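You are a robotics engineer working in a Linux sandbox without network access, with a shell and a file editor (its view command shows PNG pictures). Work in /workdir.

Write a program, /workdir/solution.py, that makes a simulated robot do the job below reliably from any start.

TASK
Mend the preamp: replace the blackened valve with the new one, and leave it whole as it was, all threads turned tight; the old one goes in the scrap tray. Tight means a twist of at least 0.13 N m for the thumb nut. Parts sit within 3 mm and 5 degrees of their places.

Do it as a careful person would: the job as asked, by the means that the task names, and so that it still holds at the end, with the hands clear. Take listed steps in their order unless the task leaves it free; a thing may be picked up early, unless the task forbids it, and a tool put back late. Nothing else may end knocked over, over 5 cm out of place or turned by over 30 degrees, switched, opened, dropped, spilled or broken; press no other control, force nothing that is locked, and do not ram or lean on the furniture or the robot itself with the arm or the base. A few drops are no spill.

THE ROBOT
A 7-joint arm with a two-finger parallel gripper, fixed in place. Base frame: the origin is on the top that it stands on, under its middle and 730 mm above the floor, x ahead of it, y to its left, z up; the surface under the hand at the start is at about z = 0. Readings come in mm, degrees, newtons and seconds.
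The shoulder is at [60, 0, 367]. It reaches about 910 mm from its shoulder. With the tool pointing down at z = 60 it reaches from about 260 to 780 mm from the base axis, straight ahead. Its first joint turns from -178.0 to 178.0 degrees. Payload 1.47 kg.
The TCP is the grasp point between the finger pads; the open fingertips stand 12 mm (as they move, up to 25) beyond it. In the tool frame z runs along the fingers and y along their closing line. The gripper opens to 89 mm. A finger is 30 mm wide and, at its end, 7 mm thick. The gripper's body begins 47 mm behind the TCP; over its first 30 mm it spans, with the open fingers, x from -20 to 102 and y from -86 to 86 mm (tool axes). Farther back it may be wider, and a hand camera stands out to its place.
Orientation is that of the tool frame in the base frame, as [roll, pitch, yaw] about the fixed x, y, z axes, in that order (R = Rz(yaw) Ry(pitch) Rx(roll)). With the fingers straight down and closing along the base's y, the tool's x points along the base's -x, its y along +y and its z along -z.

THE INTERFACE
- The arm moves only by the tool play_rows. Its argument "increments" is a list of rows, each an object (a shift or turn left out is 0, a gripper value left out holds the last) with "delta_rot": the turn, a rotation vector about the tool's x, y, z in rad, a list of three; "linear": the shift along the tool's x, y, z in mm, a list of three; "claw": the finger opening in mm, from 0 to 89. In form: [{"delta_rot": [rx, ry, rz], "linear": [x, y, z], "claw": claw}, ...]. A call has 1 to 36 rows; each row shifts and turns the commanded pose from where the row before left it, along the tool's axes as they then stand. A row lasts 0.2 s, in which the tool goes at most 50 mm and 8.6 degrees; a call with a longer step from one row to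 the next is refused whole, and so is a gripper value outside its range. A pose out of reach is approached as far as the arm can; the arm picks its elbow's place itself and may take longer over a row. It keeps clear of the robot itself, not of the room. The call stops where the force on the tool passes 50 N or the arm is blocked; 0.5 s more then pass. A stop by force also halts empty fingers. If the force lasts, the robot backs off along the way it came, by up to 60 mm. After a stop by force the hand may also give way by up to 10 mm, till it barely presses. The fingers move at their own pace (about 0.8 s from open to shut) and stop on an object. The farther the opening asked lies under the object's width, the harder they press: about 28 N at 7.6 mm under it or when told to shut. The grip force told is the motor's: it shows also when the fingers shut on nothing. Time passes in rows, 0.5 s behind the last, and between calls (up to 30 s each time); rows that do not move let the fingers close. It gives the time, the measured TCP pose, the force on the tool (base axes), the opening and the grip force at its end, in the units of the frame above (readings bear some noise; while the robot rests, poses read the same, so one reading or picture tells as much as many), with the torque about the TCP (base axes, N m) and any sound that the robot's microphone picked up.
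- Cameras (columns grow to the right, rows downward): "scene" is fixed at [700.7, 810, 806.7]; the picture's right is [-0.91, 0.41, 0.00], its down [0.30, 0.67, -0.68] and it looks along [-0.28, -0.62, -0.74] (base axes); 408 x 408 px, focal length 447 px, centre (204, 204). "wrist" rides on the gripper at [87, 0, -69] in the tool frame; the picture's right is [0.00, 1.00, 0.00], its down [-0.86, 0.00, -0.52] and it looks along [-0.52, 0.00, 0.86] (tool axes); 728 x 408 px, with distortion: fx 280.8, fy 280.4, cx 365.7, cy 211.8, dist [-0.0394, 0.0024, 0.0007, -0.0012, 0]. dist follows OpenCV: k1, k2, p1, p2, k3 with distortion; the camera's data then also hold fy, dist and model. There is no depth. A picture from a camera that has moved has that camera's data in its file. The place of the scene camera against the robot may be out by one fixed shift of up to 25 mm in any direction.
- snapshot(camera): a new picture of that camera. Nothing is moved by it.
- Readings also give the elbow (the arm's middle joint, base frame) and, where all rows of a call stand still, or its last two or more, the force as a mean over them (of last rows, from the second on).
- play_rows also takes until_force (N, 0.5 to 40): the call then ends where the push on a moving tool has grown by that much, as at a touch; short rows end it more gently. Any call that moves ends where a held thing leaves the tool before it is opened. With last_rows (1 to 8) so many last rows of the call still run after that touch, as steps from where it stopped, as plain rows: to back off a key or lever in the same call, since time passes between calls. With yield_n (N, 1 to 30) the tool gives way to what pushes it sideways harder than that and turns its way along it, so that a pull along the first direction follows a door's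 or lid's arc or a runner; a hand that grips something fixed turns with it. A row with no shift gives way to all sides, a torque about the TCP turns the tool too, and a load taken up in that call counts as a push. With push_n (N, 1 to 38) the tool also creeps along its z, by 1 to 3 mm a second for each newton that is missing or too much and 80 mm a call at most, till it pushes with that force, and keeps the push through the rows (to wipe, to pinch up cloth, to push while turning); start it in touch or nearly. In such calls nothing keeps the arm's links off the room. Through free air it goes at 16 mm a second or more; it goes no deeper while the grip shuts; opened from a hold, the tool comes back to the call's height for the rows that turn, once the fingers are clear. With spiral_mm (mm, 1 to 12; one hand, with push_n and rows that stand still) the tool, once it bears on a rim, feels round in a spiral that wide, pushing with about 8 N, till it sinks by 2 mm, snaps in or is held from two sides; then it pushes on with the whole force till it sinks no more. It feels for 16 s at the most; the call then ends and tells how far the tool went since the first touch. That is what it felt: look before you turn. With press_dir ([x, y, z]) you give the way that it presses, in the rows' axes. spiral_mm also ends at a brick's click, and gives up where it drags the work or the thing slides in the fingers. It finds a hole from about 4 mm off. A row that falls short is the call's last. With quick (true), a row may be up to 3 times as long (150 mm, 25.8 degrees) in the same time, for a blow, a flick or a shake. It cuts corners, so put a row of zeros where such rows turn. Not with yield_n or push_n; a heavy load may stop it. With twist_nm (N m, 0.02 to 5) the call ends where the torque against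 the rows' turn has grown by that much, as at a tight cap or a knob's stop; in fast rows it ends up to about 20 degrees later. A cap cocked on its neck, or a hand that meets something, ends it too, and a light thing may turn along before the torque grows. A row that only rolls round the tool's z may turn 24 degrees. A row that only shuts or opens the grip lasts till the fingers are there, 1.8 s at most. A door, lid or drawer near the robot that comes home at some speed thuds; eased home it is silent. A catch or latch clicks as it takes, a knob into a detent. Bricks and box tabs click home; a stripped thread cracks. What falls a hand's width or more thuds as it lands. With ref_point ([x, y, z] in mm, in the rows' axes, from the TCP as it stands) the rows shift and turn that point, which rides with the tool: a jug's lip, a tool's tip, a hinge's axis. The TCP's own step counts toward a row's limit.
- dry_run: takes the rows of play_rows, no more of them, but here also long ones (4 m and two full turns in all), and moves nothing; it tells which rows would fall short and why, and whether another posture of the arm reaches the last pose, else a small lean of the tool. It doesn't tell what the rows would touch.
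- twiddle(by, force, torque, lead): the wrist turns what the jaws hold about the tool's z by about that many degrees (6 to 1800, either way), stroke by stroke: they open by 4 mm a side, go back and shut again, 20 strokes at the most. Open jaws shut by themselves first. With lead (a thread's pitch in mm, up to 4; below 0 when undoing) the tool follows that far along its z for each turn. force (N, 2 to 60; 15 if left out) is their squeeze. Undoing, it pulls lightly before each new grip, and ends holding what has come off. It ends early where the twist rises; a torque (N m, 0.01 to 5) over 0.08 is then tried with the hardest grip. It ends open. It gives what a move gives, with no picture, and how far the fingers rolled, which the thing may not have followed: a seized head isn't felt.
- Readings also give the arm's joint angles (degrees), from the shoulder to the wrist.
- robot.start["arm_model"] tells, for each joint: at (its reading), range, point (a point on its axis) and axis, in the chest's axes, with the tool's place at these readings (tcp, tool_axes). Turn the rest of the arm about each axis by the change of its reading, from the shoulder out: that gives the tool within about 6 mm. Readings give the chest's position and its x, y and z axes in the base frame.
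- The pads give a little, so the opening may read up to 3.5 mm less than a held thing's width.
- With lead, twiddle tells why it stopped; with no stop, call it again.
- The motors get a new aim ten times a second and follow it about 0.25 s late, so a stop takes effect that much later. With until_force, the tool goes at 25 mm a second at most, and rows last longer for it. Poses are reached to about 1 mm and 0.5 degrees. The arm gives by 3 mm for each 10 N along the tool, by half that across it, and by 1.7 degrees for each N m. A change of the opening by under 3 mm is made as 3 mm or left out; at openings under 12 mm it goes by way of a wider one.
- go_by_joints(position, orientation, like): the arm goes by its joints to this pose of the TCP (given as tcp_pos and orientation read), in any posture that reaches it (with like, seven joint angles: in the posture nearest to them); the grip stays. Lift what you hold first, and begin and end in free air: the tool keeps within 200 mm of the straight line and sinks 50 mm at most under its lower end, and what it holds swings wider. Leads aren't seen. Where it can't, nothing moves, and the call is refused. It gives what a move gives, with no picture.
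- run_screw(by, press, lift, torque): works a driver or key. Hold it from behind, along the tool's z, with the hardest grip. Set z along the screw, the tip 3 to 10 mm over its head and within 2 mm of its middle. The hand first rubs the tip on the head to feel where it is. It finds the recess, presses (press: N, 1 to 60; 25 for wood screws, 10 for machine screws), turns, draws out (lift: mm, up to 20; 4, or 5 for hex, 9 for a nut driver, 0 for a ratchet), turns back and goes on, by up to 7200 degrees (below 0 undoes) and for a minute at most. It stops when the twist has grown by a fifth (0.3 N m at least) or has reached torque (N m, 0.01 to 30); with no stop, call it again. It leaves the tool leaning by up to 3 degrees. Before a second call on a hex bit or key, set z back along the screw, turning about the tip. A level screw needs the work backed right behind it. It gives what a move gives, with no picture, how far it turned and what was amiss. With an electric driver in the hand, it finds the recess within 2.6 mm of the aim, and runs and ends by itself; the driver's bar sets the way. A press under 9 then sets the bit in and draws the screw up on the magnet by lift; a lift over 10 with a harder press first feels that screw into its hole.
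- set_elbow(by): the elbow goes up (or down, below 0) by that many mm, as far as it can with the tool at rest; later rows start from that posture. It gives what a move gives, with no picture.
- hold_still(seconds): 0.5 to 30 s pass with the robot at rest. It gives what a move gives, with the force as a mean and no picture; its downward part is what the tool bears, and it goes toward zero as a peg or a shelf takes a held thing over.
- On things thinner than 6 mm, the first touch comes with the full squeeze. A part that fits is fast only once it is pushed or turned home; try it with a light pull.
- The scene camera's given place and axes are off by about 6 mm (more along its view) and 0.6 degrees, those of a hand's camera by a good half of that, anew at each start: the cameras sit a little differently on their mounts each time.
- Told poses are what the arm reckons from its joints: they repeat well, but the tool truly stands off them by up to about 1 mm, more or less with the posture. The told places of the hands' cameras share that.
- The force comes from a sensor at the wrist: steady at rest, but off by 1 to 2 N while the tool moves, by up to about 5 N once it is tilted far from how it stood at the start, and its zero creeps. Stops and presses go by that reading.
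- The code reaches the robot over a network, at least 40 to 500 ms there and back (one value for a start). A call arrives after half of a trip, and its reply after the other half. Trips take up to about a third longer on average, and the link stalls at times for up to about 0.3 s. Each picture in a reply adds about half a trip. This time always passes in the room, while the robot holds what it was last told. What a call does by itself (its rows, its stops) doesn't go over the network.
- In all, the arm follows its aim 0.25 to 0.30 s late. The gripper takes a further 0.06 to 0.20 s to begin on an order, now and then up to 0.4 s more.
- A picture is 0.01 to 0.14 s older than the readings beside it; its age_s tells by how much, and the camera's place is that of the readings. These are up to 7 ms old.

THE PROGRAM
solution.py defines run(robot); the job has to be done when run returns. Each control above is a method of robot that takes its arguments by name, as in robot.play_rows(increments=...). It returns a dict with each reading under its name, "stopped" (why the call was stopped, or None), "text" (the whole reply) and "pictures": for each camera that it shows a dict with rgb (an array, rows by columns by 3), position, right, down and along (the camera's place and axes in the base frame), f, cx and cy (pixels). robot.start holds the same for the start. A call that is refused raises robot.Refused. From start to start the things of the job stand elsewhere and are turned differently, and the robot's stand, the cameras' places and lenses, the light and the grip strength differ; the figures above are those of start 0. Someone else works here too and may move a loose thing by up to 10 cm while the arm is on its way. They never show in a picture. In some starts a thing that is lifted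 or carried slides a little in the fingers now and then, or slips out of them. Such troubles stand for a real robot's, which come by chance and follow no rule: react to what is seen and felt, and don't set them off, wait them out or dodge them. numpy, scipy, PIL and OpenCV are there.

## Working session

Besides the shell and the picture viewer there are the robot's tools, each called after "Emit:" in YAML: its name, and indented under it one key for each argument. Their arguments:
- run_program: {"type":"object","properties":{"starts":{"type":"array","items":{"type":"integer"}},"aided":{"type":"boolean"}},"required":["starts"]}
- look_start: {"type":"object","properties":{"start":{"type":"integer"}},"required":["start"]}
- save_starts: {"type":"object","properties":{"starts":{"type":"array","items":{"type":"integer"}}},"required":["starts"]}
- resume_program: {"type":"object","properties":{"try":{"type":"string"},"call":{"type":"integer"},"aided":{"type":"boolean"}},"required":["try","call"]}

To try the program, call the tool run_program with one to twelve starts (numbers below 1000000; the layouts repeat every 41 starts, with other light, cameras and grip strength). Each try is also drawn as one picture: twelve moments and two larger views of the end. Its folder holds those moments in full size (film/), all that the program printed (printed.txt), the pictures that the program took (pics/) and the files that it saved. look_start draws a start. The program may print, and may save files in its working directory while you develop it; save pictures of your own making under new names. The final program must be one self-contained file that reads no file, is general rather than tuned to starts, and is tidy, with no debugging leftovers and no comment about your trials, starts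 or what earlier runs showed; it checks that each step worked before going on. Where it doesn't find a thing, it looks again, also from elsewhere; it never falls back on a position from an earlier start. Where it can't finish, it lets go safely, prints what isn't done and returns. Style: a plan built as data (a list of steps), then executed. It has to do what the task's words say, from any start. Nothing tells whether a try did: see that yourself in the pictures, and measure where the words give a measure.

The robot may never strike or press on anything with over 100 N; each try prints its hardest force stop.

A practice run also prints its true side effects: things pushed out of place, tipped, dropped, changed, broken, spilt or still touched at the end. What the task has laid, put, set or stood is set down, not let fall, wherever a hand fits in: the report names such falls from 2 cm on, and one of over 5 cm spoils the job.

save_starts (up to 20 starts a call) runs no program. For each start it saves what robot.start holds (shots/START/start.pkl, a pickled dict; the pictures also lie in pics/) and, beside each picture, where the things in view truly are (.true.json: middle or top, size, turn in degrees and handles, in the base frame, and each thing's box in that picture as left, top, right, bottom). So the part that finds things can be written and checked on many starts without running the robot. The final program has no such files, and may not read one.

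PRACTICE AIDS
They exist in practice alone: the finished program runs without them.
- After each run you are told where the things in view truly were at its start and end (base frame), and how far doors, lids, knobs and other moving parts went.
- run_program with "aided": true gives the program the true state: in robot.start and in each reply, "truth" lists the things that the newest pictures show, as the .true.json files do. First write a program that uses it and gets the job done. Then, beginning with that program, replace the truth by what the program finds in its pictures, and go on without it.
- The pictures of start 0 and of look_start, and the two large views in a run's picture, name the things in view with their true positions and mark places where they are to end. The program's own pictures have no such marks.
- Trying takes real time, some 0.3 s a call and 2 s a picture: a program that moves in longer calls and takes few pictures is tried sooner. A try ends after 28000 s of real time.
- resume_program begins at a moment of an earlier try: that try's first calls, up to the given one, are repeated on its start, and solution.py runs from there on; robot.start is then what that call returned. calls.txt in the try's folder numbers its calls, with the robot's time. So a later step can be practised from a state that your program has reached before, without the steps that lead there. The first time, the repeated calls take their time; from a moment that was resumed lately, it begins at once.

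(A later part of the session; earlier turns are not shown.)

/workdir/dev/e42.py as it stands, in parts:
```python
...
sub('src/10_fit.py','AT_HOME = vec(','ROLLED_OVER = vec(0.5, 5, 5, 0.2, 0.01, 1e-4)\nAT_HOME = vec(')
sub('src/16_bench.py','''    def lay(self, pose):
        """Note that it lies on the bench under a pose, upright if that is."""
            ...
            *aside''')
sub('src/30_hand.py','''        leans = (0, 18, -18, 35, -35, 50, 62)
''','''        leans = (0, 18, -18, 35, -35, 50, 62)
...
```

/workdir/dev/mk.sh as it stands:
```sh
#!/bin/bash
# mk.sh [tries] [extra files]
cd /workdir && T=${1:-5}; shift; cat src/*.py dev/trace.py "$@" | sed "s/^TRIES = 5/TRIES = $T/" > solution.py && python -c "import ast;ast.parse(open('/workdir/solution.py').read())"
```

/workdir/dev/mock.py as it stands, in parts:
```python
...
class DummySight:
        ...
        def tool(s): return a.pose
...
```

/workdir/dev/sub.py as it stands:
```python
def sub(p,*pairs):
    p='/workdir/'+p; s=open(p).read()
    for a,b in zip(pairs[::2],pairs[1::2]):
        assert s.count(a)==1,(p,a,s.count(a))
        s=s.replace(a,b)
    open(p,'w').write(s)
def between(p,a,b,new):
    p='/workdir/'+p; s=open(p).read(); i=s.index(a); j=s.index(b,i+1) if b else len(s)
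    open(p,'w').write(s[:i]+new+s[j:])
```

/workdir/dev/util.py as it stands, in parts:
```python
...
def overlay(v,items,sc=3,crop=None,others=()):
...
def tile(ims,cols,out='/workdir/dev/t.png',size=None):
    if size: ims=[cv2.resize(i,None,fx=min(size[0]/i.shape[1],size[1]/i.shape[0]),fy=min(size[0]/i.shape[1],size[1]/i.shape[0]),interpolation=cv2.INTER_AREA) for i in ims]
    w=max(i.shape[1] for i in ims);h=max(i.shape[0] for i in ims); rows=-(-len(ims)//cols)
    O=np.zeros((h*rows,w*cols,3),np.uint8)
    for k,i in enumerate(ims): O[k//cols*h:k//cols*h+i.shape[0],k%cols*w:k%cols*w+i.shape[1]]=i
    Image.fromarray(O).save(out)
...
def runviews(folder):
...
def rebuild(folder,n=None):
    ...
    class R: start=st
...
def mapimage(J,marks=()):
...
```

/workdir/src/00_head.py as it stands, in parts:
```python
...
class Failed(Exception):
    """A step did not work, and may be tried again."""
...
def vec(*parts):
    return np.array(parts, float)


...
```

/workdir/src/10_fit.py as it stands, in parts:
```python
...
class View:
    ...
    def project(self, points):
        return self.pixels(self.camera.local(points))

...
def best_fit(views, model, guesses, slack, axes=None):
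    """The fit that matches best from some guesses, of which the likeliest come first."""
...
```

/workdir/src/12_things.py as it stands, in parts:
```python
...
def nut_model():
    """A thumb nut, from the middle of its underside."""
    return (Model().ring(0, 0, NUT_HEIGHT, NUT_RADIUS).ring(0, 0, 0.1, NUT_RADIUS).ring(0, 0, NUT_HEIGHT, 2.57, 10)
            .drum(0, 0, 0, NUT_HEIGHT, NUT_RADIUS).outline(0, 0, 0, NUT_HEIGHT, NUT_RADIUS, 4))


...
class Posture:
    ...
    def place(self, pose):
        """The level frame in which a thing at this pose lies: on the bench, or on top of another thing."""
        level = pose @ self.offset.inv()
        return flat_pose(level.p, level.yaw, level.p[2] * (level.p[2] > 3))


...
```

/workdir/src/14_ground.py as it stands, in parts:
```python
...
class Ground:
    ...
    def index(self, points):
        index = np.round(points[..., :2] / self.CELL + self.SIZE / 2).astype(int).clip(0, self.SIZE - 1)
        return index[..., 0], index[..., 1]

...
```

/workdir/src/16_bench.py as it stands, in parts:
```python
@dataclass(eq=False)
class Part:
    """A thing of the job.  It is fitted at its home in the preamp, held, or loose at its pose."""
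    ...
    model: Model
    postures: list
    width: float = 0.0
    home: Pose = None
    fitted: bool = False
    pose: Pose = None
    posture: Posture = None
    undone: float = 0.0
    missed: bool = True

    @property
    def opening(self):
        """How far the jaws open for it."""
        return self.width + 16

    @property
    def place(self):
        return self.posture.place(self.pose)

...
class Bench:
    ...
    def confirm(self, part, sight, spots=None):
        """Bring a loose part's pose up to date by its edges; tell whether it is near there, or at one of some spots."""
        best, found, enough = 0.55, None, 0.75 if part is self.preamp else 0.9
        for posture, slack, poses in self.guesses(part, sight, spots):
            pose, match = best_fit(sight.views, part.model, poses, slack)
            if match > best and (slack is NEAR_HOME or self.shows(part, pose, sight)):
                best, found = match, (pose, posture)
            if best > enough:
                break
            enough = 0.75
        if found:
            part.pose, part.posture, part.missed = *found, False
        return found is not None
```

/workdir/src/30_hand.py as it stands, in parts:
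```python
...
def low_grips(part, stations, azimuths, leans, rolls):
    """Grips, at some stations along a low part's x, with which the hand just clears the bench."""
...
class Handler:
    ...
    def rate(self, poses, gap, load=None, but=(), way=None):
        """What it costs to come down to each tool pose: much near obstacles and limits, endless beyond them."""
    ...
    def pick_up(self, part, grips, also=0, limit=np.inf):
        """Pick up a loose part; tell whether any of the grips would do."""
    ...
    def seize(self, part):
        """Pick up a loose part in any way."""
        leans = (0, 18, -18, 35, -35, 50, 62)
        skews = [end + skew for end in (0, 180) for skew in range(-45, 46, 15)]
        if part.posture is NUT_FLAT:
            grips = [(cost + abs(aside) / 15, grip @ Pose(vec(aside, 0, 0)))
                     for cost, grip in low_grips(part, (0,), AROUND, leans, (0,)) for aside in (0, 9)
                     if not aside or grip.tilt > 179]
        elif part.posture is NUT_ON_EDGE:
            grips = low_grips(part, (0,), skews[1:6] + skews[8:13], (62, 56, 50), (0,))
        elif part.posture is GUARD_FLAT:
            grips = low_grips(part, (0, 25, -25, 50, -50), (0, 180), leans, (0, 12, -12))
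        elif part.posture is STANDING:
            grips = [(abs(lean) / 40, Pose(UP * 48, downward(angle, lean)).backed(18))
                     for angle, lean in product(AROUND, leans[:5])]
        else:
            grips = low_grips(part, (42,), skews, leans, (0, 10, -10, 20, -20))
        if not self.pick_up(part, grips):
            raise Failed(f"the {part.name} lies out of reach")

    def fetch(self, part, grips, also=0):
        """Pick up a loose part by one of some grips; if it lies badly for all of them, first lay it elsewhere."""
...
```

```bash
cd /workdir && python - <<'E'
import sys; sys.path.insert(0,'dev')
from sub import sub
sub('src/16_bench.py','''            pose, match = best_fit(sight.views, part.model, poses, slack)
''','''            pose, match = best_fit(sight.views, part.model, poses, slack)
            match -= np.clip((np.linalg.norm((pose.p - part.pose.p)[:2]) - 110) / 1000, 0, 0.15)
''','''    missed: bool = True
''','''    missed: bool = True
    spare_opening: float = 16.0
''','return self.width + 16','return self.width + self.spare_opening')
sub('src/30_hand.py','''        if not self.pick_up(part, grips):
            raise Failed(f"the {part.name} lies out of reach")

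    def fetch''','''        costs, poses = vec(*(cost for cost, _ in grips)), [part.place @ grip for _, grip in grips]
        wide, narrow = ((costs + self.rate(poses, part.width + spare, but=[part])).min() for spare in (16, 9))
        part.spare_opening = 9 if narrow + 0.9 < wide else 16
        try:
            if not self.pick_up(part, grips):
                raise Failed(f"the {part.name} lies out of reach")
        finally:
            part.spare_opening = 16

    def fetch''')
E
sed -n '/^def hand_/,/^$/p' src/12_things.py; cd dev; cat > t4.py <<'E'
from util import *
for f,n in (('044_start81',359),('041_start40',205),('044_start81',376)):
    J=rebuild(f,n+6); b=J.bench; part=b.new
    leans = (0, 18, -18, 35, -35, 50, 62)
    skews = [end + skew for end in (0, 180) for skew in range(-45, 46, 15)]
    keys=list(product((42,), skews, leans, (0, 10, -10, 20, -20)))
    grips=low_grips(part, (42,), skews, leans, (0, 10, -10, 20, -20))
    costs, poses = vec(*(cost for cost, _ in grips)), [part.place @ grip for _, grip in grips]
    print(f,part.pose.p,part.place.yaw,b.tray.pose.p)
    for spare in (16,12,9):
        c=costs+J.rate(poses,part.width+spare,but=[part]); print(spare,[(keys[i],round(c[i],1)) for i in np.argsort(c)[:4]])
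E
python t4.py
```

```text
044_start81 [446.17 127.79  15.29] -127.68457930987164 [496.48  35.54   0.  ]
16 [((42, -45, 0, 0), np.float64(inf)), ((42, -45, 0, 10), np.float64(inf)), ((42, -45, 0, -10), np.float64(inf)), ((42, -45, 0, 20), np.float64(inf))]
12 [((42, -45, 35, 20), np.float64(8.9)), ((42, 225, 35, -10), np.float64(inf)), ((42, 225, 35, 20), np.float64(inf)), ((42, 225, 35, -20), np.float64(inf))]
9 [((42, -45, 35, 20), np.float64(8.6)), ((42, 225, 35, -10), np.float64(inf)), ((42, 225, 35, 20), np.float64(inf)), ((42, 225, 35, -20), np.float64(inf))]
041_start40 [443.25 127.43  15.25] -120.80378233690031 [493.91  36.24   0.  ]
16 [((42, 225, -35, -20), np.float64(8.9)), ((42, 45, 35, 20), np.float64(9.8)), ((42, 225, 35, -20), np.float64(10.2)), ((42, 45, 50, 20), np.float64(10.2))]
12 [((42, 225, -35, -20), np.float64(8.9)), ((42, 45, 35, 20), np.float64(9.8)), ((42, 225, 35, -20), np.float64(10.1)), ((42, 45, 50, 20), np.float64(10.2))]
9 [((42, 225, -35, -20), np.float64(8.9)), ((42, 225, 18, -20), np.float64(9.1)), ((42, 45, 35, 20), np.float64(9.9)), ((42, 225, 35, -20), np.float64(9.9))]
044_start81 [446.91 127.97  15.13] -129.20939065901604 [498.64  35.65  -0.  ]
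16 [((42, 45, -18, 10), np.float64(6.2)), ((42, 210, -35, -20), np.float64(7.0)), ((42, 210, 35, -20), np.float64(7.4)), ((42, -30, -35, 20), np.float64(7.5))]
12 [((42, 30, -18, 10), np.float64(4.8)), ((42, 45, -18, 10), np.float64(6.1)), ((42, 195, -35, -20), np.float64(6.2)), ((42, -45, 18, 10), np.float64(6.5))]
9 [((42, 180, 18, -10), np.float64(3.5)), ((42, 180, -18, -10), np.float64(3.5)), ((42, 180, -35, -10), np.float64(3.6)), ((42, 15, -18, 10), np.float64(3.9))]
```

```bash
cd /workdir && grep -v 'view_from\|^$' runs/044_start74/trace.txt | sed -n "/DROP ('right thumb nut', 1)/,\$p" | grep 'look$\|right thumb\|FAILED\| 58 match\|approach' | cut -c1-130 | head -70
```

```text
   DROP ('right thumb nut', 1)
   FAILED the right thumb nut slipped out of the jaws
#489 look
#492 look
#495 look
#498 look
   best(1) 58 match 0.29 moved [-1.45  2.25  0.02] [-0. -0.  0.]
   best(4) 58 match 0.42 moved [1.76 1.28 6.01] [-0.06  1.13  0.  ]
   best(15) 58 match 0.66 moved [-0.4  -0.57  0.08] [-0. -0.  0.]
   best(90) 58 match 0.63 moved [-3.71  1.22  0.31] [-15.03   0.05  -0.01]
   best(15) 58 match 0.51 moved [-7.43  1.52 -0.02] [ 0. -0.  0.]
   best(90) 58 match 0.55 moved [ 4.27 -3.53 -0.3 ] [140.42   0.04   0.15]
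   best(15) 58 match 0.31 moved [ 8.   -2.94  0.01] [ 0. -0.  0.]
   best(90) 58 match 0.36 moved [ -5.06 -11.96   0.12] [33.3   0.15  0.04]
   best(15) 58 match 0.33 moved [-1.36 -4.5   0.  ] [ 0. -0. -0.]
   best(90) 58 match 0.46 moved [15.73 -5.9   0.09] [125.45  -0.12  -0.21]
   seen right thumb nut True [587.1  219.93 106.03] 175.80 
#499 832.60 swing<travel<approach  [587.0, 220.6, 179.6] az 40.80 q7 -18 F [0.5, 0.2, 0.0] Mz -0.01 gap 0.00  
#500 834.00 grip<travel<approach  [586.8, 220.3, 179.7] az 40.80 q7 -18 F [0.3, 0.0, -0.2] Mz -0.01 gap 34.80  
#503 look
   best(1) 58 match 0.41 moved [ 0.54 -0.25  0.05] [-0. -0.  0.]
   best(4) 58 match 0.25 moved [0.53 0.36 7.68] [-0.03 -1.12  0.  ]
   best(15) 58 match 0.46 moved [ 0.19  1.94 -0.05] [0. 0. 0.]
   best(90) 58 match 0.71 moved [ 7.32 -2.46 -0.05] [120.31  -0.1   -0.17]
   seen right thumb nut True [587.45 213.41 115.35] 125.21 
   FAILED the right thumb nut doesn't lie as it did
#509 look
#512 look
#515 look
#518 look
   best(1) 58 match 0.54 moved [2.19 2.66 0.06] [10.75 -0.46 -0.01]
   best(4) 58 match 0.35 moved [0.33 0.23 8.45] [-0.15 -1.01 -0.  ]
   best(15) 58 match 0.66 moved [-1.23 -0.98 -0.01] [ 0. -0.  0.]
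   best(90) 58 match 0.63 moved [ 3.83 -6.11 -0.28] [83.85 -0.41 -0.4 ]
   best(15) 58 match 0.44 moved [-5.88  2.32  0.06] [0. 0. 0.]
   best(90) 58 match 0.59 moved [ 1.19 -6.35  0.12] [129.29  -0.01  -0.02]
   best(15) 58 match 0.32 moved [ 7.36 -5.9   0.04] [-0.  0.  0.]
   best(90) 58 match 0.32 moved [17.7  -2.76  0.01] [150.5   -0.04  -0.14]
   best(15) 58 match 0.31 moved [-3.15 -1.43 -0.02] [ 0. -0.  0.]
   best(90) 58 match 0.45 moved [16.58 -4.09 -0.1 ] [141.12  -0.18  -0.62]
   seen right thumb nut True [586.27 219.52 105.91] 125.21 
#519 869.50 swing<travel<approach  [586.2, 219.1, 179.7] az 20.40 q7 2 F [0.2, 0.2, -0.3] Mz -0.02 gap 0.00  
#520 870.70 grip<travel<approach  [586.0, 219.0, 180.0] az 20.40 q7 2 F [0.4, 0.2, -0.1] Mz -0.01 gap 34.80  
#523 look
   best(1) 58 match 0.34 moved [ 0.88 -0.03  0.08] [ 0. -0.  0.]
   best(4) 58 match 0.27 moved [ 0.2  -1.59 -3.37] [-0.03  0.71  0.  ]
   best(15) 58 match 0.43 moved [-2.75  0.29  0.06] [-0.  0.  0.]
   best(90) 58 match 0.48 moved [ 7.42 -4.64 -0.  ] [90.3  -0.03 -0.03]
   seen right thumb nut False
   FAILED the right thumb nut isn't where it was
#529 look
#532 look
#535 look
#538 look
   best(1) 58 match 0.65 moved [ 0.7  -0.11  0.1 ] [0. 0. 0.]
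   best(4) 58 match 0.37 moved [1.09 1.04 7.23] [-0.1   1.61  0.  ]
   best(15) 58 match 0.64 moved [-0.9  -1.64  0.05] [0. 0. 0.]
   best(90) 58 match 0.66 moved [-2.81  0.32  0.12] [-11.93   0.17  -0.  ]
   best(15) 58 match 0.43 moved [ 5.15  3.94 -0.05] [-0. -0.  0.]
   best(90) 58 match 0.55 moved [ 1.22 -4.1   0.18] [116.68   0.     0.01]
   best(15) 58 match 0.35 moved [ 1.88 -2.4  -0.02] [-0.  0. -0.]
   best(90) 58 match 0.38 moved [ 6.96 -9.11 -0.  ] [55.83 -0.   -0.  ]
   best(15) 58 match 0.40 moved [-1.86 -5.23 -0.01] [-0. -0.  0.]
   best(90) 58 match 0.48 moved [-13.58   0.44  -0.08] [38.8  -0.03 -0.01]
   seen right thumb nut True [577.84 222.73 115.64] 161.14 
#539 904.70 swing<travel<approach  [538.5, 240.2, 179.8] az -24.50 q7 147 F [0.8, 0.1, 0.1] Mz -0.09 gap 0.00  
#540 905.90 grip<travel<approach  [538.5, 240.0, 179.8] az -24.50 q7 147 F [0.9, 0.1, 0.1] Mz -0.10 gap 34.80  
#543 look
   best(1) 58 match 0.54 moved [ 0.99 -0.64  0.13] [ 3.33 -0.21  0.  ]
   best(4) 58 match 0.27 moved [ 2.47  0.43 -3.25] [-0.01 -1.06 -0.  ]
```

```bash
cd /workdir/dev && cat > t1.py <<'E'
from util import *
V=runviews('/workdir/runs/044_start74')
m=nut_model(); ims=[]
ns=sorted(V)
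for n in [k for k in ns if k>500 and V[k].tool.p[2]<300][:4]:
    v=V[n]; nx=V[ns[min(ns.index(n)+1,len(ns)-1)]]; p=nx.parts['right thumb nut']; print(n,p.p,p.R[:,2])
    uv=v.project(vec(585,220,116)[None])[0].astype(int)
    ims.append(overlay(v,[(m,p)],4,(max(uv[0]-70,0),max(uv[1]-50,0),uv[0]+70,uv[1]+50)))
tile(ims,2)
E
python t1.py; grep -n 'def nut_model' -A8 ../src/12_things.py; grep -n '^NUT_FLAT' -B1 -A14 ../src/12_things.py;  grep -n '^class Posture' -A26 ../src/12_things.py
```

```text
503 [587.45 213.41 115.35] [-0.58  0.82 -0.  ]
523 [586.27 219.52 105.91] [0. 0. 1.]
543 [581.35 221.04 106.1 ] [0. 0. 1.]
563 [586.78 219.82 106.01] [0. 0. 1.]
12:def nut_model():
13-    """A thumb nut, from the middle of its underside."""
14-    return (Model().ring(0, 0, NUT_HEIGHT, NUT_RADIUS).ring(0, 0, 0.1, NUT_RADIUS).ring(0, 0, NUT_HEIGHT, 2.57, 10)
15-            .drum(0, 0, 0, NUT_HEIGHT, NUT_RADIUS).outline(0, 0, 0, NUT_HEIGHT, NUT_RADIUS, 4))
16-
17-
18-def guard_model():
19-    """The guard, from the middle of its top."""
20-    model = Model().oblong(-96, 96, -22, 22, 0, 6).box(-96, 96, -22, 22, -GUARD_HEIGHT, 0)
202-                      (BENCH, 1, border(106, 33, GUARD_HEIGHT / 2))], Pose(UP * GUARD_HEIGHT), NEAR_BENCH)
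203:NUT_FLAT = Posture([(("brass",), 1, circle(6.2, NUT_HEIGHT, 8)),
204-                    (("brass",), -0.7, circle(15, NUT_HEIGHT - 3, 12)),
205-                    (BENCH, 0.5, circle(24, NUT_HEIGHT / 2, 12))], Pose(0 * UP), ROUND_ON_BENCH, 1, (0,))
206-NUT_ON_EDGE = Posture(NUT_FLAT.looks, Pose(vec(-NUT_HEIGHT / 2, 0, NUT_RADIUS), frame(vec(1, 0, 0), UP)),
207-                      ROLLED_OVER, 1, range(0, 180, 30))
208-STANDING = Posture([(("black", "glass", "steel"), 1, circle(7, PIN + VALVE_TOP - 3, 8)),
209-                    (("black", "glass", "steel", "brown"), 1,
210-                     np.vstack([circle(7, PIN + z, 4) for z in (3, 15, 30, 45)])),
211-                    (BENCH, 1, circle(30, 40, 12))], Pose(UP * PIN), ROUND_ON_BENCH, 1, (0,))
212-LYING = Posture([(("brown",), 1.3, grid((4, 9.5, 15), (-9, 0, 9), 15)),
213-                 (("glass", "black"), 1, grid((28, 37, 46, 54), (-4, 4), 15)),
214-                 (("brown",), -0.5, grid((-10, 30, 40), (-9, 9), 15)),
215-                 (BENCH, 1, border(50, 26, 8) + (25, 0, 0))],
216-                Pose(UP * 15, frame(vec(1, 0, -0.03), UP)), ROLLED_OVER)
217-
172:class Posture:
173-    """A way for a thing to lie: its looks in a level frame on the bench, and its own frame in that one."""
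174-    looks: list
175-    offset: Pose
176-    slack: np.ndarray
177-    turns: int = 36  # at how many turns its looks are tried
178-    yaws: tuple = (0, 6, -6)  # by how much it may be turned from what they tell
179-
180-    def place(self, pose):
181-        """The level frame in which a thing at this pose lies: on the bench, or on top of another thing."""
182-        level = pose @ self.offset.inv()
183-        return flat_pose(level.p, level.yaw, level.p[2] * (level.p[2] > 3))
184-
185-
186-def preamp_posture(guard):
187-    looks = [(("steel",), 1, grid((-31, -10, 10, 31), (47, 55, 63), 73)),
188-             (("steel",), -0.7, border(46, 22, 73) + (0, 55, 0)),
189-             (("cream",), 1, grid((-91, -68, 68, 91), (42, 66), DECK)),
190-             (("cream",), 0.5, grid((-91, -62, 0, 62, 91), (-31,), DECK)),
191-             (("cream",), -0.5, border(112, 69, DECK / 2) + (0, 18, 0))]
192-    looks += [(("black",), 1, grid((-90, -66, -22, 22, 66, 90), (-17, 17), GUARD_TOP))] * guard
193-    return Posture(looks, Pose(0 * UP), NEAR_BENCH)
194-
195-
196-TRAY_FLAT = Posture([(("red",), 0.1, grid((22, 30), (44, 52), TRAY_FLOOR)),
197-                     (("red",), 1, grid((-30, 0, 30), (-50, -17, 17, 50), TRAY_FLOOR)),
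198-                     (("red",), 1, border(41, 63, TRAY_RIM - 5)),
```

View /workdir/dev/t.png

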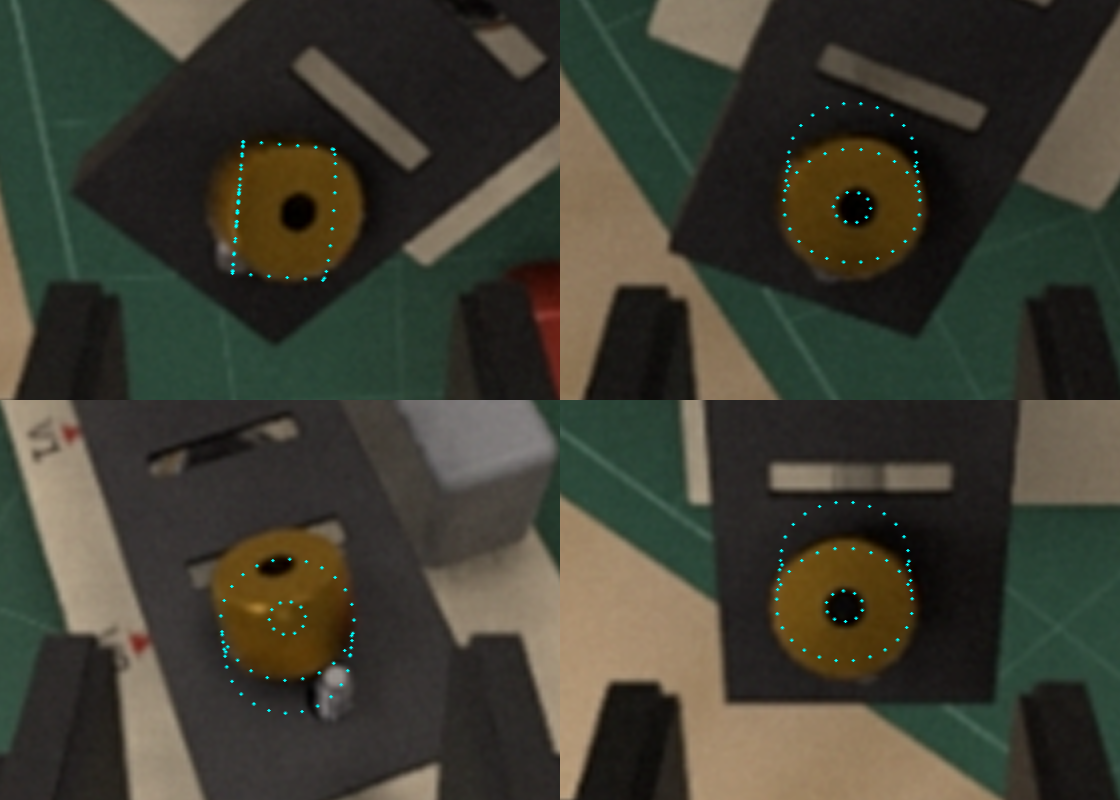

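```bash
cd /workdir && python - <<'E'
import sys; sys.path.insert(0,'dev')
from sub import sub
sub('src/30_hand.py','''for spare in (16, 9))
        part.spare_opening = 9 if narrow + 0.9 < wide else 16''','''for spare in (WIDE, NARROW))
        part.spare_opening = NARROW if narrow + 0.9 < wide else WIDE''','part.spare_opening = 16','part.spare_opening = WIDE')
sub('src/16_bench.py','spare_opening: float = 16.0','spare_opening: float = WIDE','@dataclass(eq=False)\nclass Part:','WIDE, NARROW = 16.0, 9.0  # how much wider than a part the jaws open, as a rule and in a tight place\n\n\n@dataclass(eq=False)\nclass Part:')
E
dev/mk.sh; awk 'length>120{print FILENAME": "FNR": "length}' src/*.py; python -m pyflakes solution.py 2>&1 | head
```

```text
src/16_bench.py: 58: 121
src/30_hand.py: 120: 121
src/30_hand.py: 179: 126
src/40_job.py: 72: 124
src/40_job.py: 97: 121
python3.13: No module named pyflakes
```

Emit:
run_program:
  starts: [100,101,102,103,104,105,106,107,108,109,110,122]

```text
start 100: the program ran to its end; ended at 1010 s after 542 calls; force stops 0; side effects: none; picture: runs/045_start100/film.png
truly, at the start (base frame, mm): valve preamp middle [513.0, 396.0, 58.0], turned -88.0 degrees; valve guard middle [495.0, 395.0, 100.0], turned -88.0 degrees; valve middle [494.0, 425.0, 61.0], turned -88.0 degrees; valve middle [854.0, 259.0, 15.0], turned -153.0 degrees; thumb nut middle [492.0, 477.0, 112.0], turned -88.0 degrees; thumb nut middle [497.0, 313.0, 112.0], turned -88.0 degrees; blackened valve middle [496.0, 365.0, 61.0], turned -88.0 degrees; scrap tray top [720.0, 212.0, 4.0], turned -39.0 degrees; scrap tray middle [720.0, 212.0, 13.0], turned -39.0 degrees; noise module middle [530.0, -3.0, 26.0], turned -138.0 degrees
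truly, at the end (base frame, mm): valve preamp middle [513.0, 396.0, 58.0], turned -88.0 degrees; valve guard middle [495.0, 395.0, 100.0], turned -88.0 degrees; valve middle [494.0, 425.0, 61.0], turned -88.0 degrees; valve middle [496.0, 365.0, 61.0], turned -88.0 degrees; thumb nut middle [492.0, 477.0, 112.0], turned -54.0 degrees; thumb nut middle [497.0, 313.0, 112.0], turned 51.0 degrees; blackened valve middle [720.0, 213.0, 19.0], turned 131.0 degrees; scrap tray top [720.0, 212.0, 4.0], turned -39.0 degrees; scrap tray middle [720.0, 212.0, 13.0], turned -39.0 degrees; valve block middle [822.0, 331.0, 10.0], turned -135.0 degrees
Trying to lay the blackened valve in the scrap tray: the scrap tray isn't where it was.
The preamp is mended.

start 101: the program ran to its end; ended at 952 s after 499 calls; force stops 0; side effects: none; picture: runs/045_start101/film.png
truly, at the start (base frame, mm): valve preamp middle [391.0, 214.0, 58.0], turned -111.0 degrees; valve guard middle [374.0, 221.0, 100.0], turned -111.0 degrees; valve middle [385.0, 249.0, 61.0], turned -111.0 degrees; valve middle [642.0, 349.0, 15.0], turned 127.0 degrees; thumb nut middle [404.0, 297.0, 112.0], turned -111.0 degrees; thumb nut middle [345.0, 144.0, 112.0], turned -111.0 degrees; blackened valve middle [364.0, 193.0, 61.0], turned -111.0 degrees; scrap tray top [529.0, 123.0, 4.0], turned -48.0 degrees; noise module middle [424.0, -38.0, 26.0], turned -138.0 degrees; modular synth leaflet middle [406.0, -349.0, 133.0], turned -135.0 degrees; modular synth case middle [245.0, -104.0, 22.0], turned -135.0 degrees; scrap tray middle [529.0, 123.0, 13.0], turned -48.0 degrees; preamp leaflet middle [730.0, 24.0, 133.0], turned -133.0 degrees
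truly, at the end (base frame, mm): valve preamp middle [391.0, 214.0, 58.0], turned -111.0 degrees; valve guard middle [374.0, 221.0, 100.0], turned -112.0 degrees; valve middle [385.0, 249.0, 61.0], turned -111.0 degrees; valve middle [363.0, 193.0, 61.0], turned -111.0 degrees; thumb nut middle [404.0, 297.0, 112.0], turned -13.0 degrees; thumb nut middle [344.0, 145.0, 112.0], turned -60.0 degrees; blackened valve middle [533.0, 126.0, 19.0], turned -56.0 degrees; scrap tray top [529.0, 123.0, 4.0], turned -48.0 degrees; scrap tray middle [529.0, 123.0, 13.0], turned -48.0 degrees; noise module middle [424.0, -38.0, 26.0], turned -138.0 degrees
The preamp is mended.

start 102: the program ran to its end; ended at 892 s after 485 calls; force stops 0; side effects: none; picture: runs/045_start102/film.png
truly, at the start (base frame, mm): valve preamp middle [550.0, 286.0, 58.0], turned -107.0 degrees; valve guard middle [533.0, 291.0, 100.0], turned -107.0 degrees; valve middle [542.0, 320.0, 61.0], turned -107.0 degrees; valve middle [638.0, 464.0, 15.0], turned -116.0 degrees; thumb nut middle [557.0, 370.0, 112.0], turned -107.0 degrees; thumb nut middle [509.0, 213.0, 112.0], turned -107.0 degrees; blackened valve middle [524.0, 262.0, 61.0], turned -107.0 degrees; scrap tray top [636.0, 106.0, 4.0], turned -135.0 degrees; noise module middle [566.0, 33.0, 26.0], turned -138.0 degrees; modular synth case middle [387.0, -33.0, 22.0], turned -135.0 degrees; scrap tray middle [636.0, 106.0, 13.0], turned -135.0 degrees
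truly, at the end (base frame, mm): valve preamp middle [550.0, 286.0, 58.0], turned -107.0 degrees; valve guard middle [533.0, 291.0, 100.0], turned -107.0 degrees; valve middle [541.0, 320.0, 61.0], turned -107.0 degrees; valve middle [524.0, 263.0, 61.0], turned -107.0 degrees; thumb nut middle [556.0, 370.0, 112.0], turned -49.0 degrees; thumb nut middle [509.0, 213.0, 112.0], turned -77.0 degrees; blackened valve middle [635.0, 107.0, 19.0], turned -166.0 degrees; scrap tray top [636.0, 106.0, 4.0], turned -135.0 degrees; scrap tray middle [636.0, 106.0, 13.0], turned -135.0 degrees; noise module middle [566.0, 33.0, 26.0], turned -138.0 degrees
The preamp is mended.

start 103: the program ran to its end; ended at 965 s after 552 calls; force stops 0; side effects: none; picture: runs/045_start103/film.png
truly, at the start (base frame, mm): valve preamp middle [148.0, 610.0, 58.0], turned -47.0 degrees; valve guard middle [135.0, 597.0, 100.0], turned -47.0 degrees; valve middle [115.0, 619.0, 61.0], turned -47.0 degrees; valve middle [362.0, 343.0, 15.0], turned -5.0 degrees; thumb nut middle [79.0, 657.0, 112.0], turned -47.0 degrees; thumb nut middle [191.0, 537.0, 112.0], turned -47.0 degrees; blackened valve middle [155.0, 575.0, 61.0], turned -47.0 degrees; scrap tray top [211.0, 391.0, 4.0], turned -15.0 degrees
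truly, at the end (base frame, mm): valve preamp middle [148.0, 609.0, 58.0], turned -47.0 degrees; valve guard middle [135.0, 597.0, 100.0], turned -47.0 degrees; valve middle [115.0, 619.0, 61.0], turned -47.0 degrees; valve middle [155.0, 575.0, 61.0], turned -47.0 degrees; thumb nut middle [79.0, 657.0, 112.0], turned -15.0 degrees; thumb nut middle [191.0, 537.0, 112.0], turned 135.0 degrees; blackened valve middle [210.0, 396.0, 19.0], turned 158.0 degrees; scrap tray top [211.0, 391.0, 4.0], turned -15.0 degrees; scrap tray middle [211.0, 391.0, 13.0], turned -15.0 degrees; preamp leaflet middle [506.0, 502.0, 133.0], turned -87.0 degrees
Trying to take off the left thumb nut: the left thumb nut slipped out of the jaws.
The preamp is mended.

start 104: the program ran to its end; ended at 1261 s after 671 calls; force stops 0; side effects: none; picture: runs/045_start104/film.png
truly, at the start (base frame, mm): valve preamp middle [511.0, 333.0, 58.0], turned -118.0 degrees; valve guard middle [495.0, 341.0, 100.0], turned -118.0 degrees; valve middle [509.0, 368.0, 61.0], turned -118.0 degrees; valve middle [724.0, 422.0, 15.0], turned 34.0 degrees; thumb nut middle [534.0, 414.0, 112.0], turned -118.0 degrees; thumb nut middle [457.0, 268.0, 112.0], turned -118.0 degrees; blackened valve middle [481.0, 314.0, 61.0], turned -118.0 degrees; scrap tray top [530.0, 71.0, 4.0], turned -135.0 degrees; noise module middle [460.0, -3.0, 26.0], turned -138.0 degrees; scrap tray middle [530.0, 71.0, 13.0], turned -135.0 degrees; modular synth case middle [281.0, -68.0, 22.0], turned -135.0 degrees
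truly, at the end (base frame, mm): valve preamp middle [509.0, 333.0, 58.0], turned -117.0 degrees; valve guard middle [493.0, 342.0, 100.0], turned -117.0 degrees; valve middle [507.0, 368.0, 61.0], turned -117.0 degrees; valve middle [480.0, 314.0, 61.0], turned -117.0 degrees; thumb nut middle [530.0, 414.0, 112.0], turned -82.0 degrees; thumb nut middle [456.0, 268.0, 112.0], turned 3.0 degrees; blackened valve middle [545.0, 66.0, 18.0], turned -130.0 degrees; scrap tray top [530.0, 71.0, 4.0], turned -135.0 degrees; valve block middle [751.0, 331.0, 10.0], turned -135.0 degrees; scrap tray middle [530.0, 71.0, 13.0], turned -135.0 degrees
Trying to fit the new valve: the new valve slipped out of the jaws.
Trying to screw on the right thumb nut: the right thumb nut slipped out of the jaws.
The preamp is mended.

start 105: the program ran to its end; ended at 934 s after 536 calls; force stops 0; side effects: none; picture: runs/045_start105/film.png
truly, at the start (base frame, mm): valve preamp middle [642.0, 199.0, 58.0], turned -137.0 degrees; valve guard middle [630.0, 213.0, 100.0], turned -137.0 degrees; valve middle [652.0, 233.0, 61.0], turned -137.0 degrees; valve middle [592.0, 309.0, 15.0], turned 109.0 degrees; thumb nut middle [690.0, 268.0, 112.0], turned -137.0 degrees; thumb nut middle [569.0, 157.0, 112.0], turned -137.0 degrees; blackened valve middle [607.0, 192.0, 61.0], turned -137.0 degrees; scrap tray top [566.0, 36.0, 4.0], turned -135.0 degrees; noise module middle [495.0, -38.0, 26.0], turned -138.0 degrees; modular synth case middle [316.0, -104.0, 22.0], turned -135.0 degrees; scrap tray middle [566.0, 36.0, 13.0], turned -135.0 degrees; modular synth leaflet middle [477.0, -349.0, 133.0], turned -135.0 degrees; preamp leaflet middle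 [799.0, -6.0, 133.0], turned -131.0 degrees
truly, at the end (base frame, mm): valve preamp middle [642.0, 199.0, 58.0], turned -137.0 degrees; valve guard middle [629.0, 213.0, 100.0], turned -138.0 degrees; valve middle [652.0, 233.0, 61.0], turned -137.0 degrees; valve middle [607.0, 193.0, 61.0], turned -137.0 degrees; thumb nut middle [690.0, 268.0, 112.0], turned 111.0 degrees; thumb nut middle [569.0, 157.0, 112.0], turned 4.0 degrees; blackened valve middle [557.0, 36.0, 19.0], turned 50.0 degrees; scrap tray top [566.0, 36.0, 4.0], turned -135.0 degrees; preamp leaflet middle [799.0, -6.0, 133.0], turned -131.0 degrees; valve block middle [786.0, 296.0, 10.0], turned -135.0 degrees; scrap tray middle [566.0, 36.0, 13.0], turned -135.0 degrees; noise module middle [495.0, -38.0, 26.0], turned -138.0 degrees
Trying to take off the left thumb nut: the left thumb nut slipped out of the jaws.
Trying to screw on the left thumb nut: the jaws missed the left thumb nut.
The preamp is mended.

start 106: the program ran to its end; ended at 928 s after 510 calls; force stops 0; side effects: none; picture: runs/045_start106/film.png
truly, at the start (base frame, mm): valve preamp middle [605.0, 379.0, 58.0], turned -92.0 degrees; valve guard middle [587.0, 380.0, 100.0], turned -92.0 degrees; valve middle [589.0, 410.0, 61.0], turned -92.0 degrees; valve middle [687.0, 121.0, 15.0], turned -16.0 degrees; thumb nut middle [591.0, 462.0, 112.0], turned -92.0 degrees; thumb nut middle [584.0, 298.0, 112.0], turned -92.0 degrees; blackened valve middle [586.0, 350.0, 61.0], turned -92.0 degrees; scrap tray top [477.0, 100.0, 4.0], turned 76.0 degrees
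truly, at the end (base frame, mm): valve preamp middle [605.0, 379.0, 58.0], turned -92.0 degrees; valve guard middle [587.0, 379.0, 100.0], turned -92.0 degrees; valve middle [588.0, 410.0, 61.0], turned -92.0 degrees; valve middle [586.0, 350.0, 61.0], turned -92.0 degrees; thumb nut middle [591.0, 462.0, 112.0], turned -35.0 degrees; thumb nut middle [584.0, 298.0, 112.0], turned -61.0 degrees; blackened valve middle [480.0, 104.0, 19.0], turned -128.0 degrees; scrap tray top [477.0, 100.0, 4.0], turned 76.0 degrees; valve block middle [751.0, 261.0, 10.0], turned -135.0 degrees; scrap tray middle [477.0, 100.0, 13.0], turned 76.0 degrees
Trying to lay the blackened valve in the scrap tray: the scrap tray isn't where it was.
The preamp is mended.

start 107: the program ran to its end; ended at 696 s after 404 calls; force stops 0; side effects: none; picture: runs/045_start107/film.png
truly, at the start (base frame, mm): valve preamp middle [428.0, 418.0, 58.0], turned -145.0 degrees; valve guard middle [418.0, 432.0, 100.0], turned -145.0 degrees; valve middle [442.0, 449.0, 61.0], turned -145.0 degrees; valve middle [752.0, 270.0, 15.0], turned -89.0 degrees; thumb nut middle [485.0, 479.0, 112.0], turned -146.0 degrees; thumb nut middle [350.0, 386.0, 112.0], turned -146.0 degrees; blackened valve middle [393.0, 415.0, 61.0], turned -145.0 degrees; scrap tray top [326.0, 142.0, 4.0], turned -159.0 degrees; scrap tray middle [326.0, 142.0, 13.0], turned -159.0 degrees; noise module middle [354.0, -38.0, 26.0], turned -138.0 degrees; valve block middle [645.0, 296.0, 10.0], turned -135.0 degrees
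truly, at the end (base frame, mm): valve preamp middle [428.0, 418.0, 58.0], turned -146.0 degrees; valve guard middle [502.0, 88.0, 5.0], turned 46.0 degrees; valve middle [442.0, 449.0, 61.0], turned -146.0 degrees; valve middle [393.0, 416.0, 61.0], turned -146.0 degrees; thumb nut middle [593.0, 378.0, 7.0], turned -2.0 degrees; thumb nut middle [287.0, 324.0, 7.0], turned 101.0 degrees; blackened valve middle [343.0, 147.0, 19.0], turned 23.0 degrees; scrap tray top [326.0, 142.0, 4.0], turned -159.0 degrees; preamp leaflet middle [640.0, -24.0, 133.0], turned -136.0 degrees; scrap tray middle [326.0, 142.0, 13.0], turned -159.0 degrees; noise module middle [354.0, -38.0, 26.0], turned -138.0 degrees; valve block middle [645.0, 296.0, 10.0], turned -135.0 degrees
Trying to put the guard back: the place for the guard isn't free.
Trying to put the guard back: the place for the guard isn't free.
Trying to put the guard back: the place for the guard isn't free.
Trying to put the guard back: the place for the guard isn't free.
Trying to put the guard back: the place for the guard isn't free.
Not done: put the guard back; screw on the left thumb nut; screw on the right thumb nut; slide the preamp back; look the work over.

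start 108: the program ran to its end; ended at 260 s after 140 calls; force stops 0; side effects: none; picture: runs/045_start108/film.png
truly, at the start (base frame, mm): valve preamp middle [437.0, 270.0, 58.0], turned -120.0 degrees; valve guard middle [422.0, 279.0, 100.0], turned -120.0 degrees; valve middle [437.0, 305.0, 61.0], turned -120.0 degrees; valve middle [625.0, 414.0, 15.0], turned -9.0 degrees; thumb nut middle [463.0, 350.0, 112.0], turned -120.0 degrees; thumb nut middle [380.0, 208.0, 112.0], turned -120.0 degrees; blackened valve middle [407.0, 253.0, 61.0], turned -120.0 degrees; scrap tray top [561.0, 149.0, 4.0], turned -36.0 degrees; preamp leaflet middle [663.0, -2.0, 133.0], turned -132.0 degrees; noise module middle [354.0, -38.0, 26.0], turned -138.0 degrees; scrap tray middle [561.0, 149.0, 13.0], turned -36.0 degrees; modular synth leaflet middle [335.0, -349.0, 133.0], turned -135.0 degrees; modular synth case middle [175.0, -104.0, 22.0], turned -135.0 degrees
truly, at the end (base frame, mm): valve preamp middle [437.0, 270.0, 58.0], turned -120.0 degrees; valve guard middle [422.0, 279.0, 100.0], turned -120.0 degrees; valve middle [437.0, 305.0, 61.0], turned -120.0 degrees; valve middle [625.0, 414.0, 15.0], turned -9.0 degrees; thumb nut middle [573.0, 342.0, 10.0], turned -88.0 degrees; thumb nut middle [380.0, 208.0, 112.0], turned -120.0 degrees; blackened valve middle [406.0, 253.0, 61.0], turned -120.0 degrees; scrap tray top [561.0, 149.0, 4.0], turned -36.0 degrees; scrap tray middle [561.0, 149.0, 13.0], turned -36.0 degrees; noise module middle [354.0, -38.0, 26.0], turned -138.0 degrees; preamp leaflet middle [663.0, -2.0, 133.0], turned -132.0 degrees
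Trying to take off the left thumb nut: the left thumb nut slipped out of the jaws.
Trying to take off the left thumb nut: the left thumb nut lies out of reach.
Trying to take off the left thumb nut: the left thumb nut lies out of reach.
Trying to take off the left thumb nut: the left thumb nut lies out of reach.
Trying to take off the left thumb nut: the left thumb nut lies out of reach.
Not done: take off the left thumb nut; take off the right thumb nut; take off the guard; tell which valve is blackened; pull the blackened valve; lay the blackened valve in the scrap tray; fit the new valve; put the guard back; screw on the left thumb nut; screw on the right thumb nut; slide the preamp back; look the work over.

start 109: the program ran to its end; ended at 788 s after 475 calls; force stops 0; side effects: none; picture: runs/045_start109/film.png
truly, at the start (base frame, mm): valve preamp middle [551.0, 155.0, 58.0], turned -157.0 degrees; valve guard middle [544.0, 171.0, 100.0], turned -157.0 degrees; valve middle [571.0, 183.0, 61.0], turned -157.0 degrees; valve middle [398.0, 299.0, 15.0], turned -160.0 degrees; thumb nut middle [619.0, 204.0, 112.0], turned -157.0 degrees; thumb nut middle [468.0, 139.0, 112.0], turned -157.0 degrees; blackened valve middle [516.0, 160.0, 61.0], turned -157.0 degrees; scrap tray top [460.0, 0.0, 4.0], turned -135.0 degrees; modular synth leaflet middle [370.0, -384.0, 133.0], turned -135.0 degrees; noise module middle [389.0, -73.0, 26.0], turned -138.0 degrees; modular synth case middle [210.0, -139.0, 22.0], turned -135.0 degrees; preamp leaflet middle [674.0, -51.0, 133.0], turned -136.0 degrees; scrap tray middle [460.0, 0.0, 13.0], turned -135.0 degrees
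truly, at the end (base frame, mm): valve preamp middle [551.0, 155.0, 58.0], turned -157.0 degrees; valve guard middle [544.0, 172.0, 100.0], turned -157.0 degrees; valve middle [571.0, 183.0, 61.0], turned -157.0 degrees; valve middle [516.0, 160.0, 61.0], turned -157.0 degrees; thumb nut middle [619.0, 204.0, 112.0], turned -125.0 degrees; thumb nut middle [468.0, 139.0, 112.0], turned -69.0 degrees; blackened valve middle [470.0, -3.0, 19.0], turned -120.0 degrees; scrap tray top [460.0, 0.0, 4.0], turned -135.0 degrees; preamp leaflet middle [674.0, -51.0, 133.0], turned -136.0 degrees; valve block middle [680.0, 260.0, 10.0], turned -135.0 degrees; scrap tray middle [460.0, 0.0, 13.0], turned -135.0 degrees; noise module middle [389.0, -73.0, 26.0], turned -138.0 degrees
The preamp is mended.

start 110: the program ran to its end; ended at 888 s after 543 calls; force stops 0; side effects: none; picture: runs/045_start110/film.png
truly, at the start (base frame, mm): valve preamp middle [464.0, 401.0, 58.0], turned -157.0 degrees; valve guard middle [457.0, 418.0, 100.0], turned -157.0 degrees; valve middle [485.0, 430.0, 61.0], turned -157.0 degrees; valve middle [824.0, 314.0, 15.0], turned -169.0 degrees; thumb nut middle [533.0, 450.0, 112.0], turned -157.0 degrees; thumb nut middle [381.0, 386.0, 112.0], turned -157.0 degrees; blackened valve middle [429.0, 406.0, 61.0], turned -157.0 degrees; scrap tray top [639.0, 164.0, 4.0], turned 120.0 degrees; scrap tray middle [639.0, 164.0, 13.0], turned 120.0 degrees; valve block middle [715.0, 296.0, 10.0], turned -135.0 degrees; noise module middle [424.0, -38.0, 26.0], turned -138.0 degrees; preamp leaflet middle [735.0, -14.0, 133.0], turned -135.0 degrees
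truly, at the end (base frame, mm): valve preamp middle [464.0, 401.0, 58.0], turned -157.0 degrees; valve guard middle [458.0, 418.0, 100.0], turned -158.0 degrees; valve middle [485.0, 429.0, 61.0], turned -157.0 degrees; valve middle [429.0, 406.0, 61.0], turned -157.0 degrees; thumb nut middle [533.0, 449.0, 112.0], turned 99.0 degrees; thumb nut middle [381.0, 386.0, 112.0], turned 159.0 degrees; blackened valve middle [640.0, 170.0, 19.0], turned 126.0 degrees; scrap tray top [639.0, 164.0, 4.0], turned 120.0 degrees; valve block middle [715.0, 296.0, 10.0], turned -135.0 degrees; scrap tray middle [639.0, 164.0, 13.0], turned 120.0 degrees
Trying to screw on the right thumb nut: the jaws missed the right thumb nut.
The preamp is mended.

start 122: the program ran to its end; ended at 1114 s after 562 calls; force stops 0; side effects: none; picture: runs/045_start122/film.png
truly, at the start (base frame, mm): valve preamp middle [636.0, 150.0, 58.0], turned -138.0 degrees; valve guard middle [624.0, 164.0, 100.0], turned -138.0 degrees; valve middle [647.0, 184.0, 61.0], turned -138.0 degrees; valve middle [431.0, 109.0, 15.0], turned -53.0 degrees; thumb nut middle [685.0, 218.0, 112.0], turned -138.0 degrees; thumb nut middle [563.0, 109.0, 112.0], turned -138.0 degrees; blackened valve middle [602.0, 143.0, 61.0], turned -138.0 degrees; scrap tray top [495.0, 36.0, 4.0], turned -135.0 degrees
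truly, at the end (base frame, mm): valve preamp middle [636.0, 150.0, 58.0], turned -138.0 degrees; valve guard middle [624.0, 164.0, 100.0], turned -138.0 degrees; valve middle [646.0, 184.0, 61.0], turned -138.0 degrees; valve middle [602.0, 144.0, 61.0], turned -138.0 degrees; thumb nut middle [685.0, 219.0, 112.0], turned -64.0 degrees; thumb nut middle [563.0, 109.0, 112.0], turned 33.0 degrees; blackened valve middle [497.0, 36.0, 19.0], turned 36.0 degrees; scrap tray top [495.0, 36.0, 4.0], turned -135.0 degrees; preamp leaflet middle [739.0, -11.0, 133.0], turned -134.0 degrees; valve block middle [715.0, 296.0, 10.0], turned -135.0 degrees; scrap tray middle [495.0, 36.0, 13.0], turned -135.0 degrees; noise module middle [424.0, -38.0, 26.0], turned -138.0 degrees
Trying to fit the new valve: the jaws missed the new valve.
Trying to fit the new valve: the fingers met something at the new valve.
The preamp is mended.
```

```bash
cd /workdir; grep -v 'view_from\|search\|^$' runs/045_start107/trace.txt | sed -n '/== put the guard back/,$p' | sed -e 's/, /,/g' -e 's/  */ /g' | cut -c1-140 | head -36; grep -n 'seen guard\|set_down<put_aside' runs/045_start107/trace.txt | cut -c1-140 | head -20
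```

```text
== put the guard back 14
#299 485.70 travel<approach<pick_up [394.7,416.8,179.6] az 83.20 q7 -31 F [0.7,0.0,0.5] Mz 0.00 gap 43.10 
#300 487.70 swing<travel<approach [503.9,251.5,180.4] az 60.40 q7 -31 F [0.3,-0.4,0.3] Mz -0.01 gap 43.10 
#301 489.50 grip<travel<approach [504.0,251.3,180.3] az 60.40 q7 -31 F [0.5,-0.4,0.4] Mz 0.00 gap 60.50 
#302 494.50 touch<touch<travel {'until_force': 10} [503.9,251.4,70.9] az 60.40 q7 -30 F [0.1,-0.3,0.4] Mz 0.00 gap 60.50 
#304 look
 best(1) 214 match 0.25 moved [ 1.88 -1.4 -0.16] [ 0. -0. 0.]
 best(45) 214 match 0.52 moved [ 2.05 -4.87 0.42] [-0. 0.03 5.89]
 best(45) 214 match 0.58 moved [-6.15 -3.52 0.49] [ 0.03 0. -2.09]
 best(37) 214 match 0.89 moved [0.98 4.39 0.56] [ 0.05 -0. 3.09]
 seen guard True [495.85 320.66 10.66] -119.91 
#305 499.10 travel<approach<pick_up [503.0,251.0,180.2] az 60.40 q7 -30 F [-0.1,-0.5,0.2] Mz 0.01 gap 60.50 
#306 501.90 swing<travel<approach [468.6,273.3,180.0] az -120.00 q7 68 F [0.2,-0.4,0.8] Mz 0.02 gap 60.50 
#307 507.10 touch<touch<travel {'until_force': 10} [469.1,273.2,67.6] az -119.80 q7 34 F [0.2,-0.6,0.5] Mz 0.03 gap 60.50 
#309 look
 best(1) 214 match 0.80 moved [ 0.81 1.14 -0.01] [ 0. 0.05 -0.16]
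 best(45) 214 match 0.81 moved [ 1.84 8.15 -0.01] [ 0. 0.05 -0.58]
 seen guard True [496.7 321.82 10.09] -120.08 
#310 509.60 come_down<close_on<pick_up [472.4,280.5,57.1] az -119.70 q7 33 F [0.4,-0.2,0.4] Mz 0.03 gap 60.50 
#311 512.00 touch<touch<come_down {'until_force': 6} [482.0,297.3,30.3] az -119.70 q7 32 F [0.4,-0.2,0.8] Mz 0.03 gap 60.50 
#312 513.80 grip<shut_on<close_on [482.1,297.2,30.3] az -119.70 q7 32 F [0.3,-0.3,0.7] Mz 0.02 gap 44.00 
 hold [-11.79 -0. 32.99] [-179.85 35.05 0.26]
#313 514.80 pick_up<seize<fetch [482.4,297.4,39.8] az -119.70 q7 33 F [0.3,-0.3,-0.2] Mz 0.02 gap 44.00 
#314 515.60 pick_up<seize<fetch [468.6,274.4,66.9] az -120.10 q7 35 F [0.3,0.1,-0.1] Mz -0.01 gap 44.00 
#315 517.80 travel<put_aside<fetch [468.6,274.6,179.9] az -120.00 q7 69 F [0.0,-0.2,-0.7] Mz -0.01 gap 44.00 
#316 519.10 swing<travel<put_aside [497.0,224.6,179.4] az -104.60 q7 64 F [0.3,-0.6,-0.3] Mz 0.02 gap 44.00 
#317 523.90 touch<touch<travel {'until_force': 10} [496.6,224.2,75.2] az -104.60 q7 41 F [0.0,-0.6,-0.4] Mz -0.01 gap 44.00 
#319 look
 FAILED the place for the guard isn't free
#320 527.80 touch<touch<get_clear {'until_force': 15} [489.7,199.2,111.6] az -104.60 q7 46 F [0.0,-0.2,-0.2] Mz -0.02 gap 44.00 
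#321 529.70 survey<recover [490.6,199.1,330.5] az -105.00 q7 90 F [0.3,-0.6,-0.2] Mz 0.02 gap 44.00 
#324 look
#327 look
#330 look
#333 look
 best(1) 184 match 0.61 moved [0.73 2.22 0.69] [-0.07 0.01 0.15]
105:#88 143.60 release<set_down<put_aside  [594.3, 378.5, 27.8] az 105.30 q7 -68 F [0.2, 0.2, 0.4] Mz 0.01 gap 19.10  
107:#90 146.20 release<set_down<put_aside  [593.8, 378.2, 72.9] az 104.80 q7 -68 F [0.3, 0.1, -0.3] Mz 0.00 gap 35.20  
168:#149 252.60 release<set_down<put_aside  [287.6, 323.8, 27.1] az -150.10 q7 -152 F [0.5, -0.4, 0.2] Mz 0.01 gap 19.10  
170:#151 255.00 release<set_down<put_aside  [288.1, 323.8, 72.5] az -150.10 q7 -152 F [0.3, 0.0, -0.1] Mz 0.00 gap 35.20  
191:#170 286.90 release<set_down<put_aside  [504.0, 251.5, 26.9] az 60.40 q7 -30 F [0.2, -0.1, -0.7] Mz 0.00 gap 44.00  
193:#172 289.20 release<set_down<put_aside  [504.2, 252.4, 71.7] az 60.30 q7 -30 F [0.3, -0.2, 0.4] Mz 0.00 gap 59.60  
268:#227 377.10 release<set_down<put_aside  [594.1, 202.6, 36.1] az 164.90 q7 -120 F [0.0, 0.2, -0.1] Mz -0.02 gap 27.50  
270:#229 379.60 release<set_down<put_aside  [583.0, 205.2, 79.5] az 164.90 q7 -120 F [0.4, 0.0, -0.3] Mz 0.00 gap 43.60  
297:#250 421.70 release<set_down<put_aside  [561.0, 197.5, 62.7] az -179.70 q7 -35 F [0.3, -0.2, 0.8] Mz 0.03 gap 27.50  
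299:#252 424.40 release<set_down<put_aside  [534.0, 197.4, 98.9] az -179.70 q7 -38 F [0.5, -0.4, 0.6] Mz 0.03 gap 43.10  
379:   seen guard True [495.85 320.66  10.66] -119.91 
387:   seen guard True [496.7  321.82  10.09] -120.08 
```

```bash
cd /workdir/dev && cat > t1.py <<'E'
from util import *
J=rebuild('045_start107'); V=J.V; ns=sorted(V)
T=open('/workdir/runs/045_start107/trace.txt').read().split('\n')
bad=[int(T[i-1].split()[0][1:]) for i,l in enumerate(T) if "isn't free" in l]; print(bad)
ims=mapimage(J)
for n in bad[:2]:
    v=V[n if n in V else n-1]; ims.append(cv2.resize(np.clip(v.rgb*1.2,0,255).astype(np.uint8),None,fx=0.9,fy=0.9))
tile(ims,2)
E
python t1.py
```

```text
[319, 338, 356, 375, 393, 399]
```

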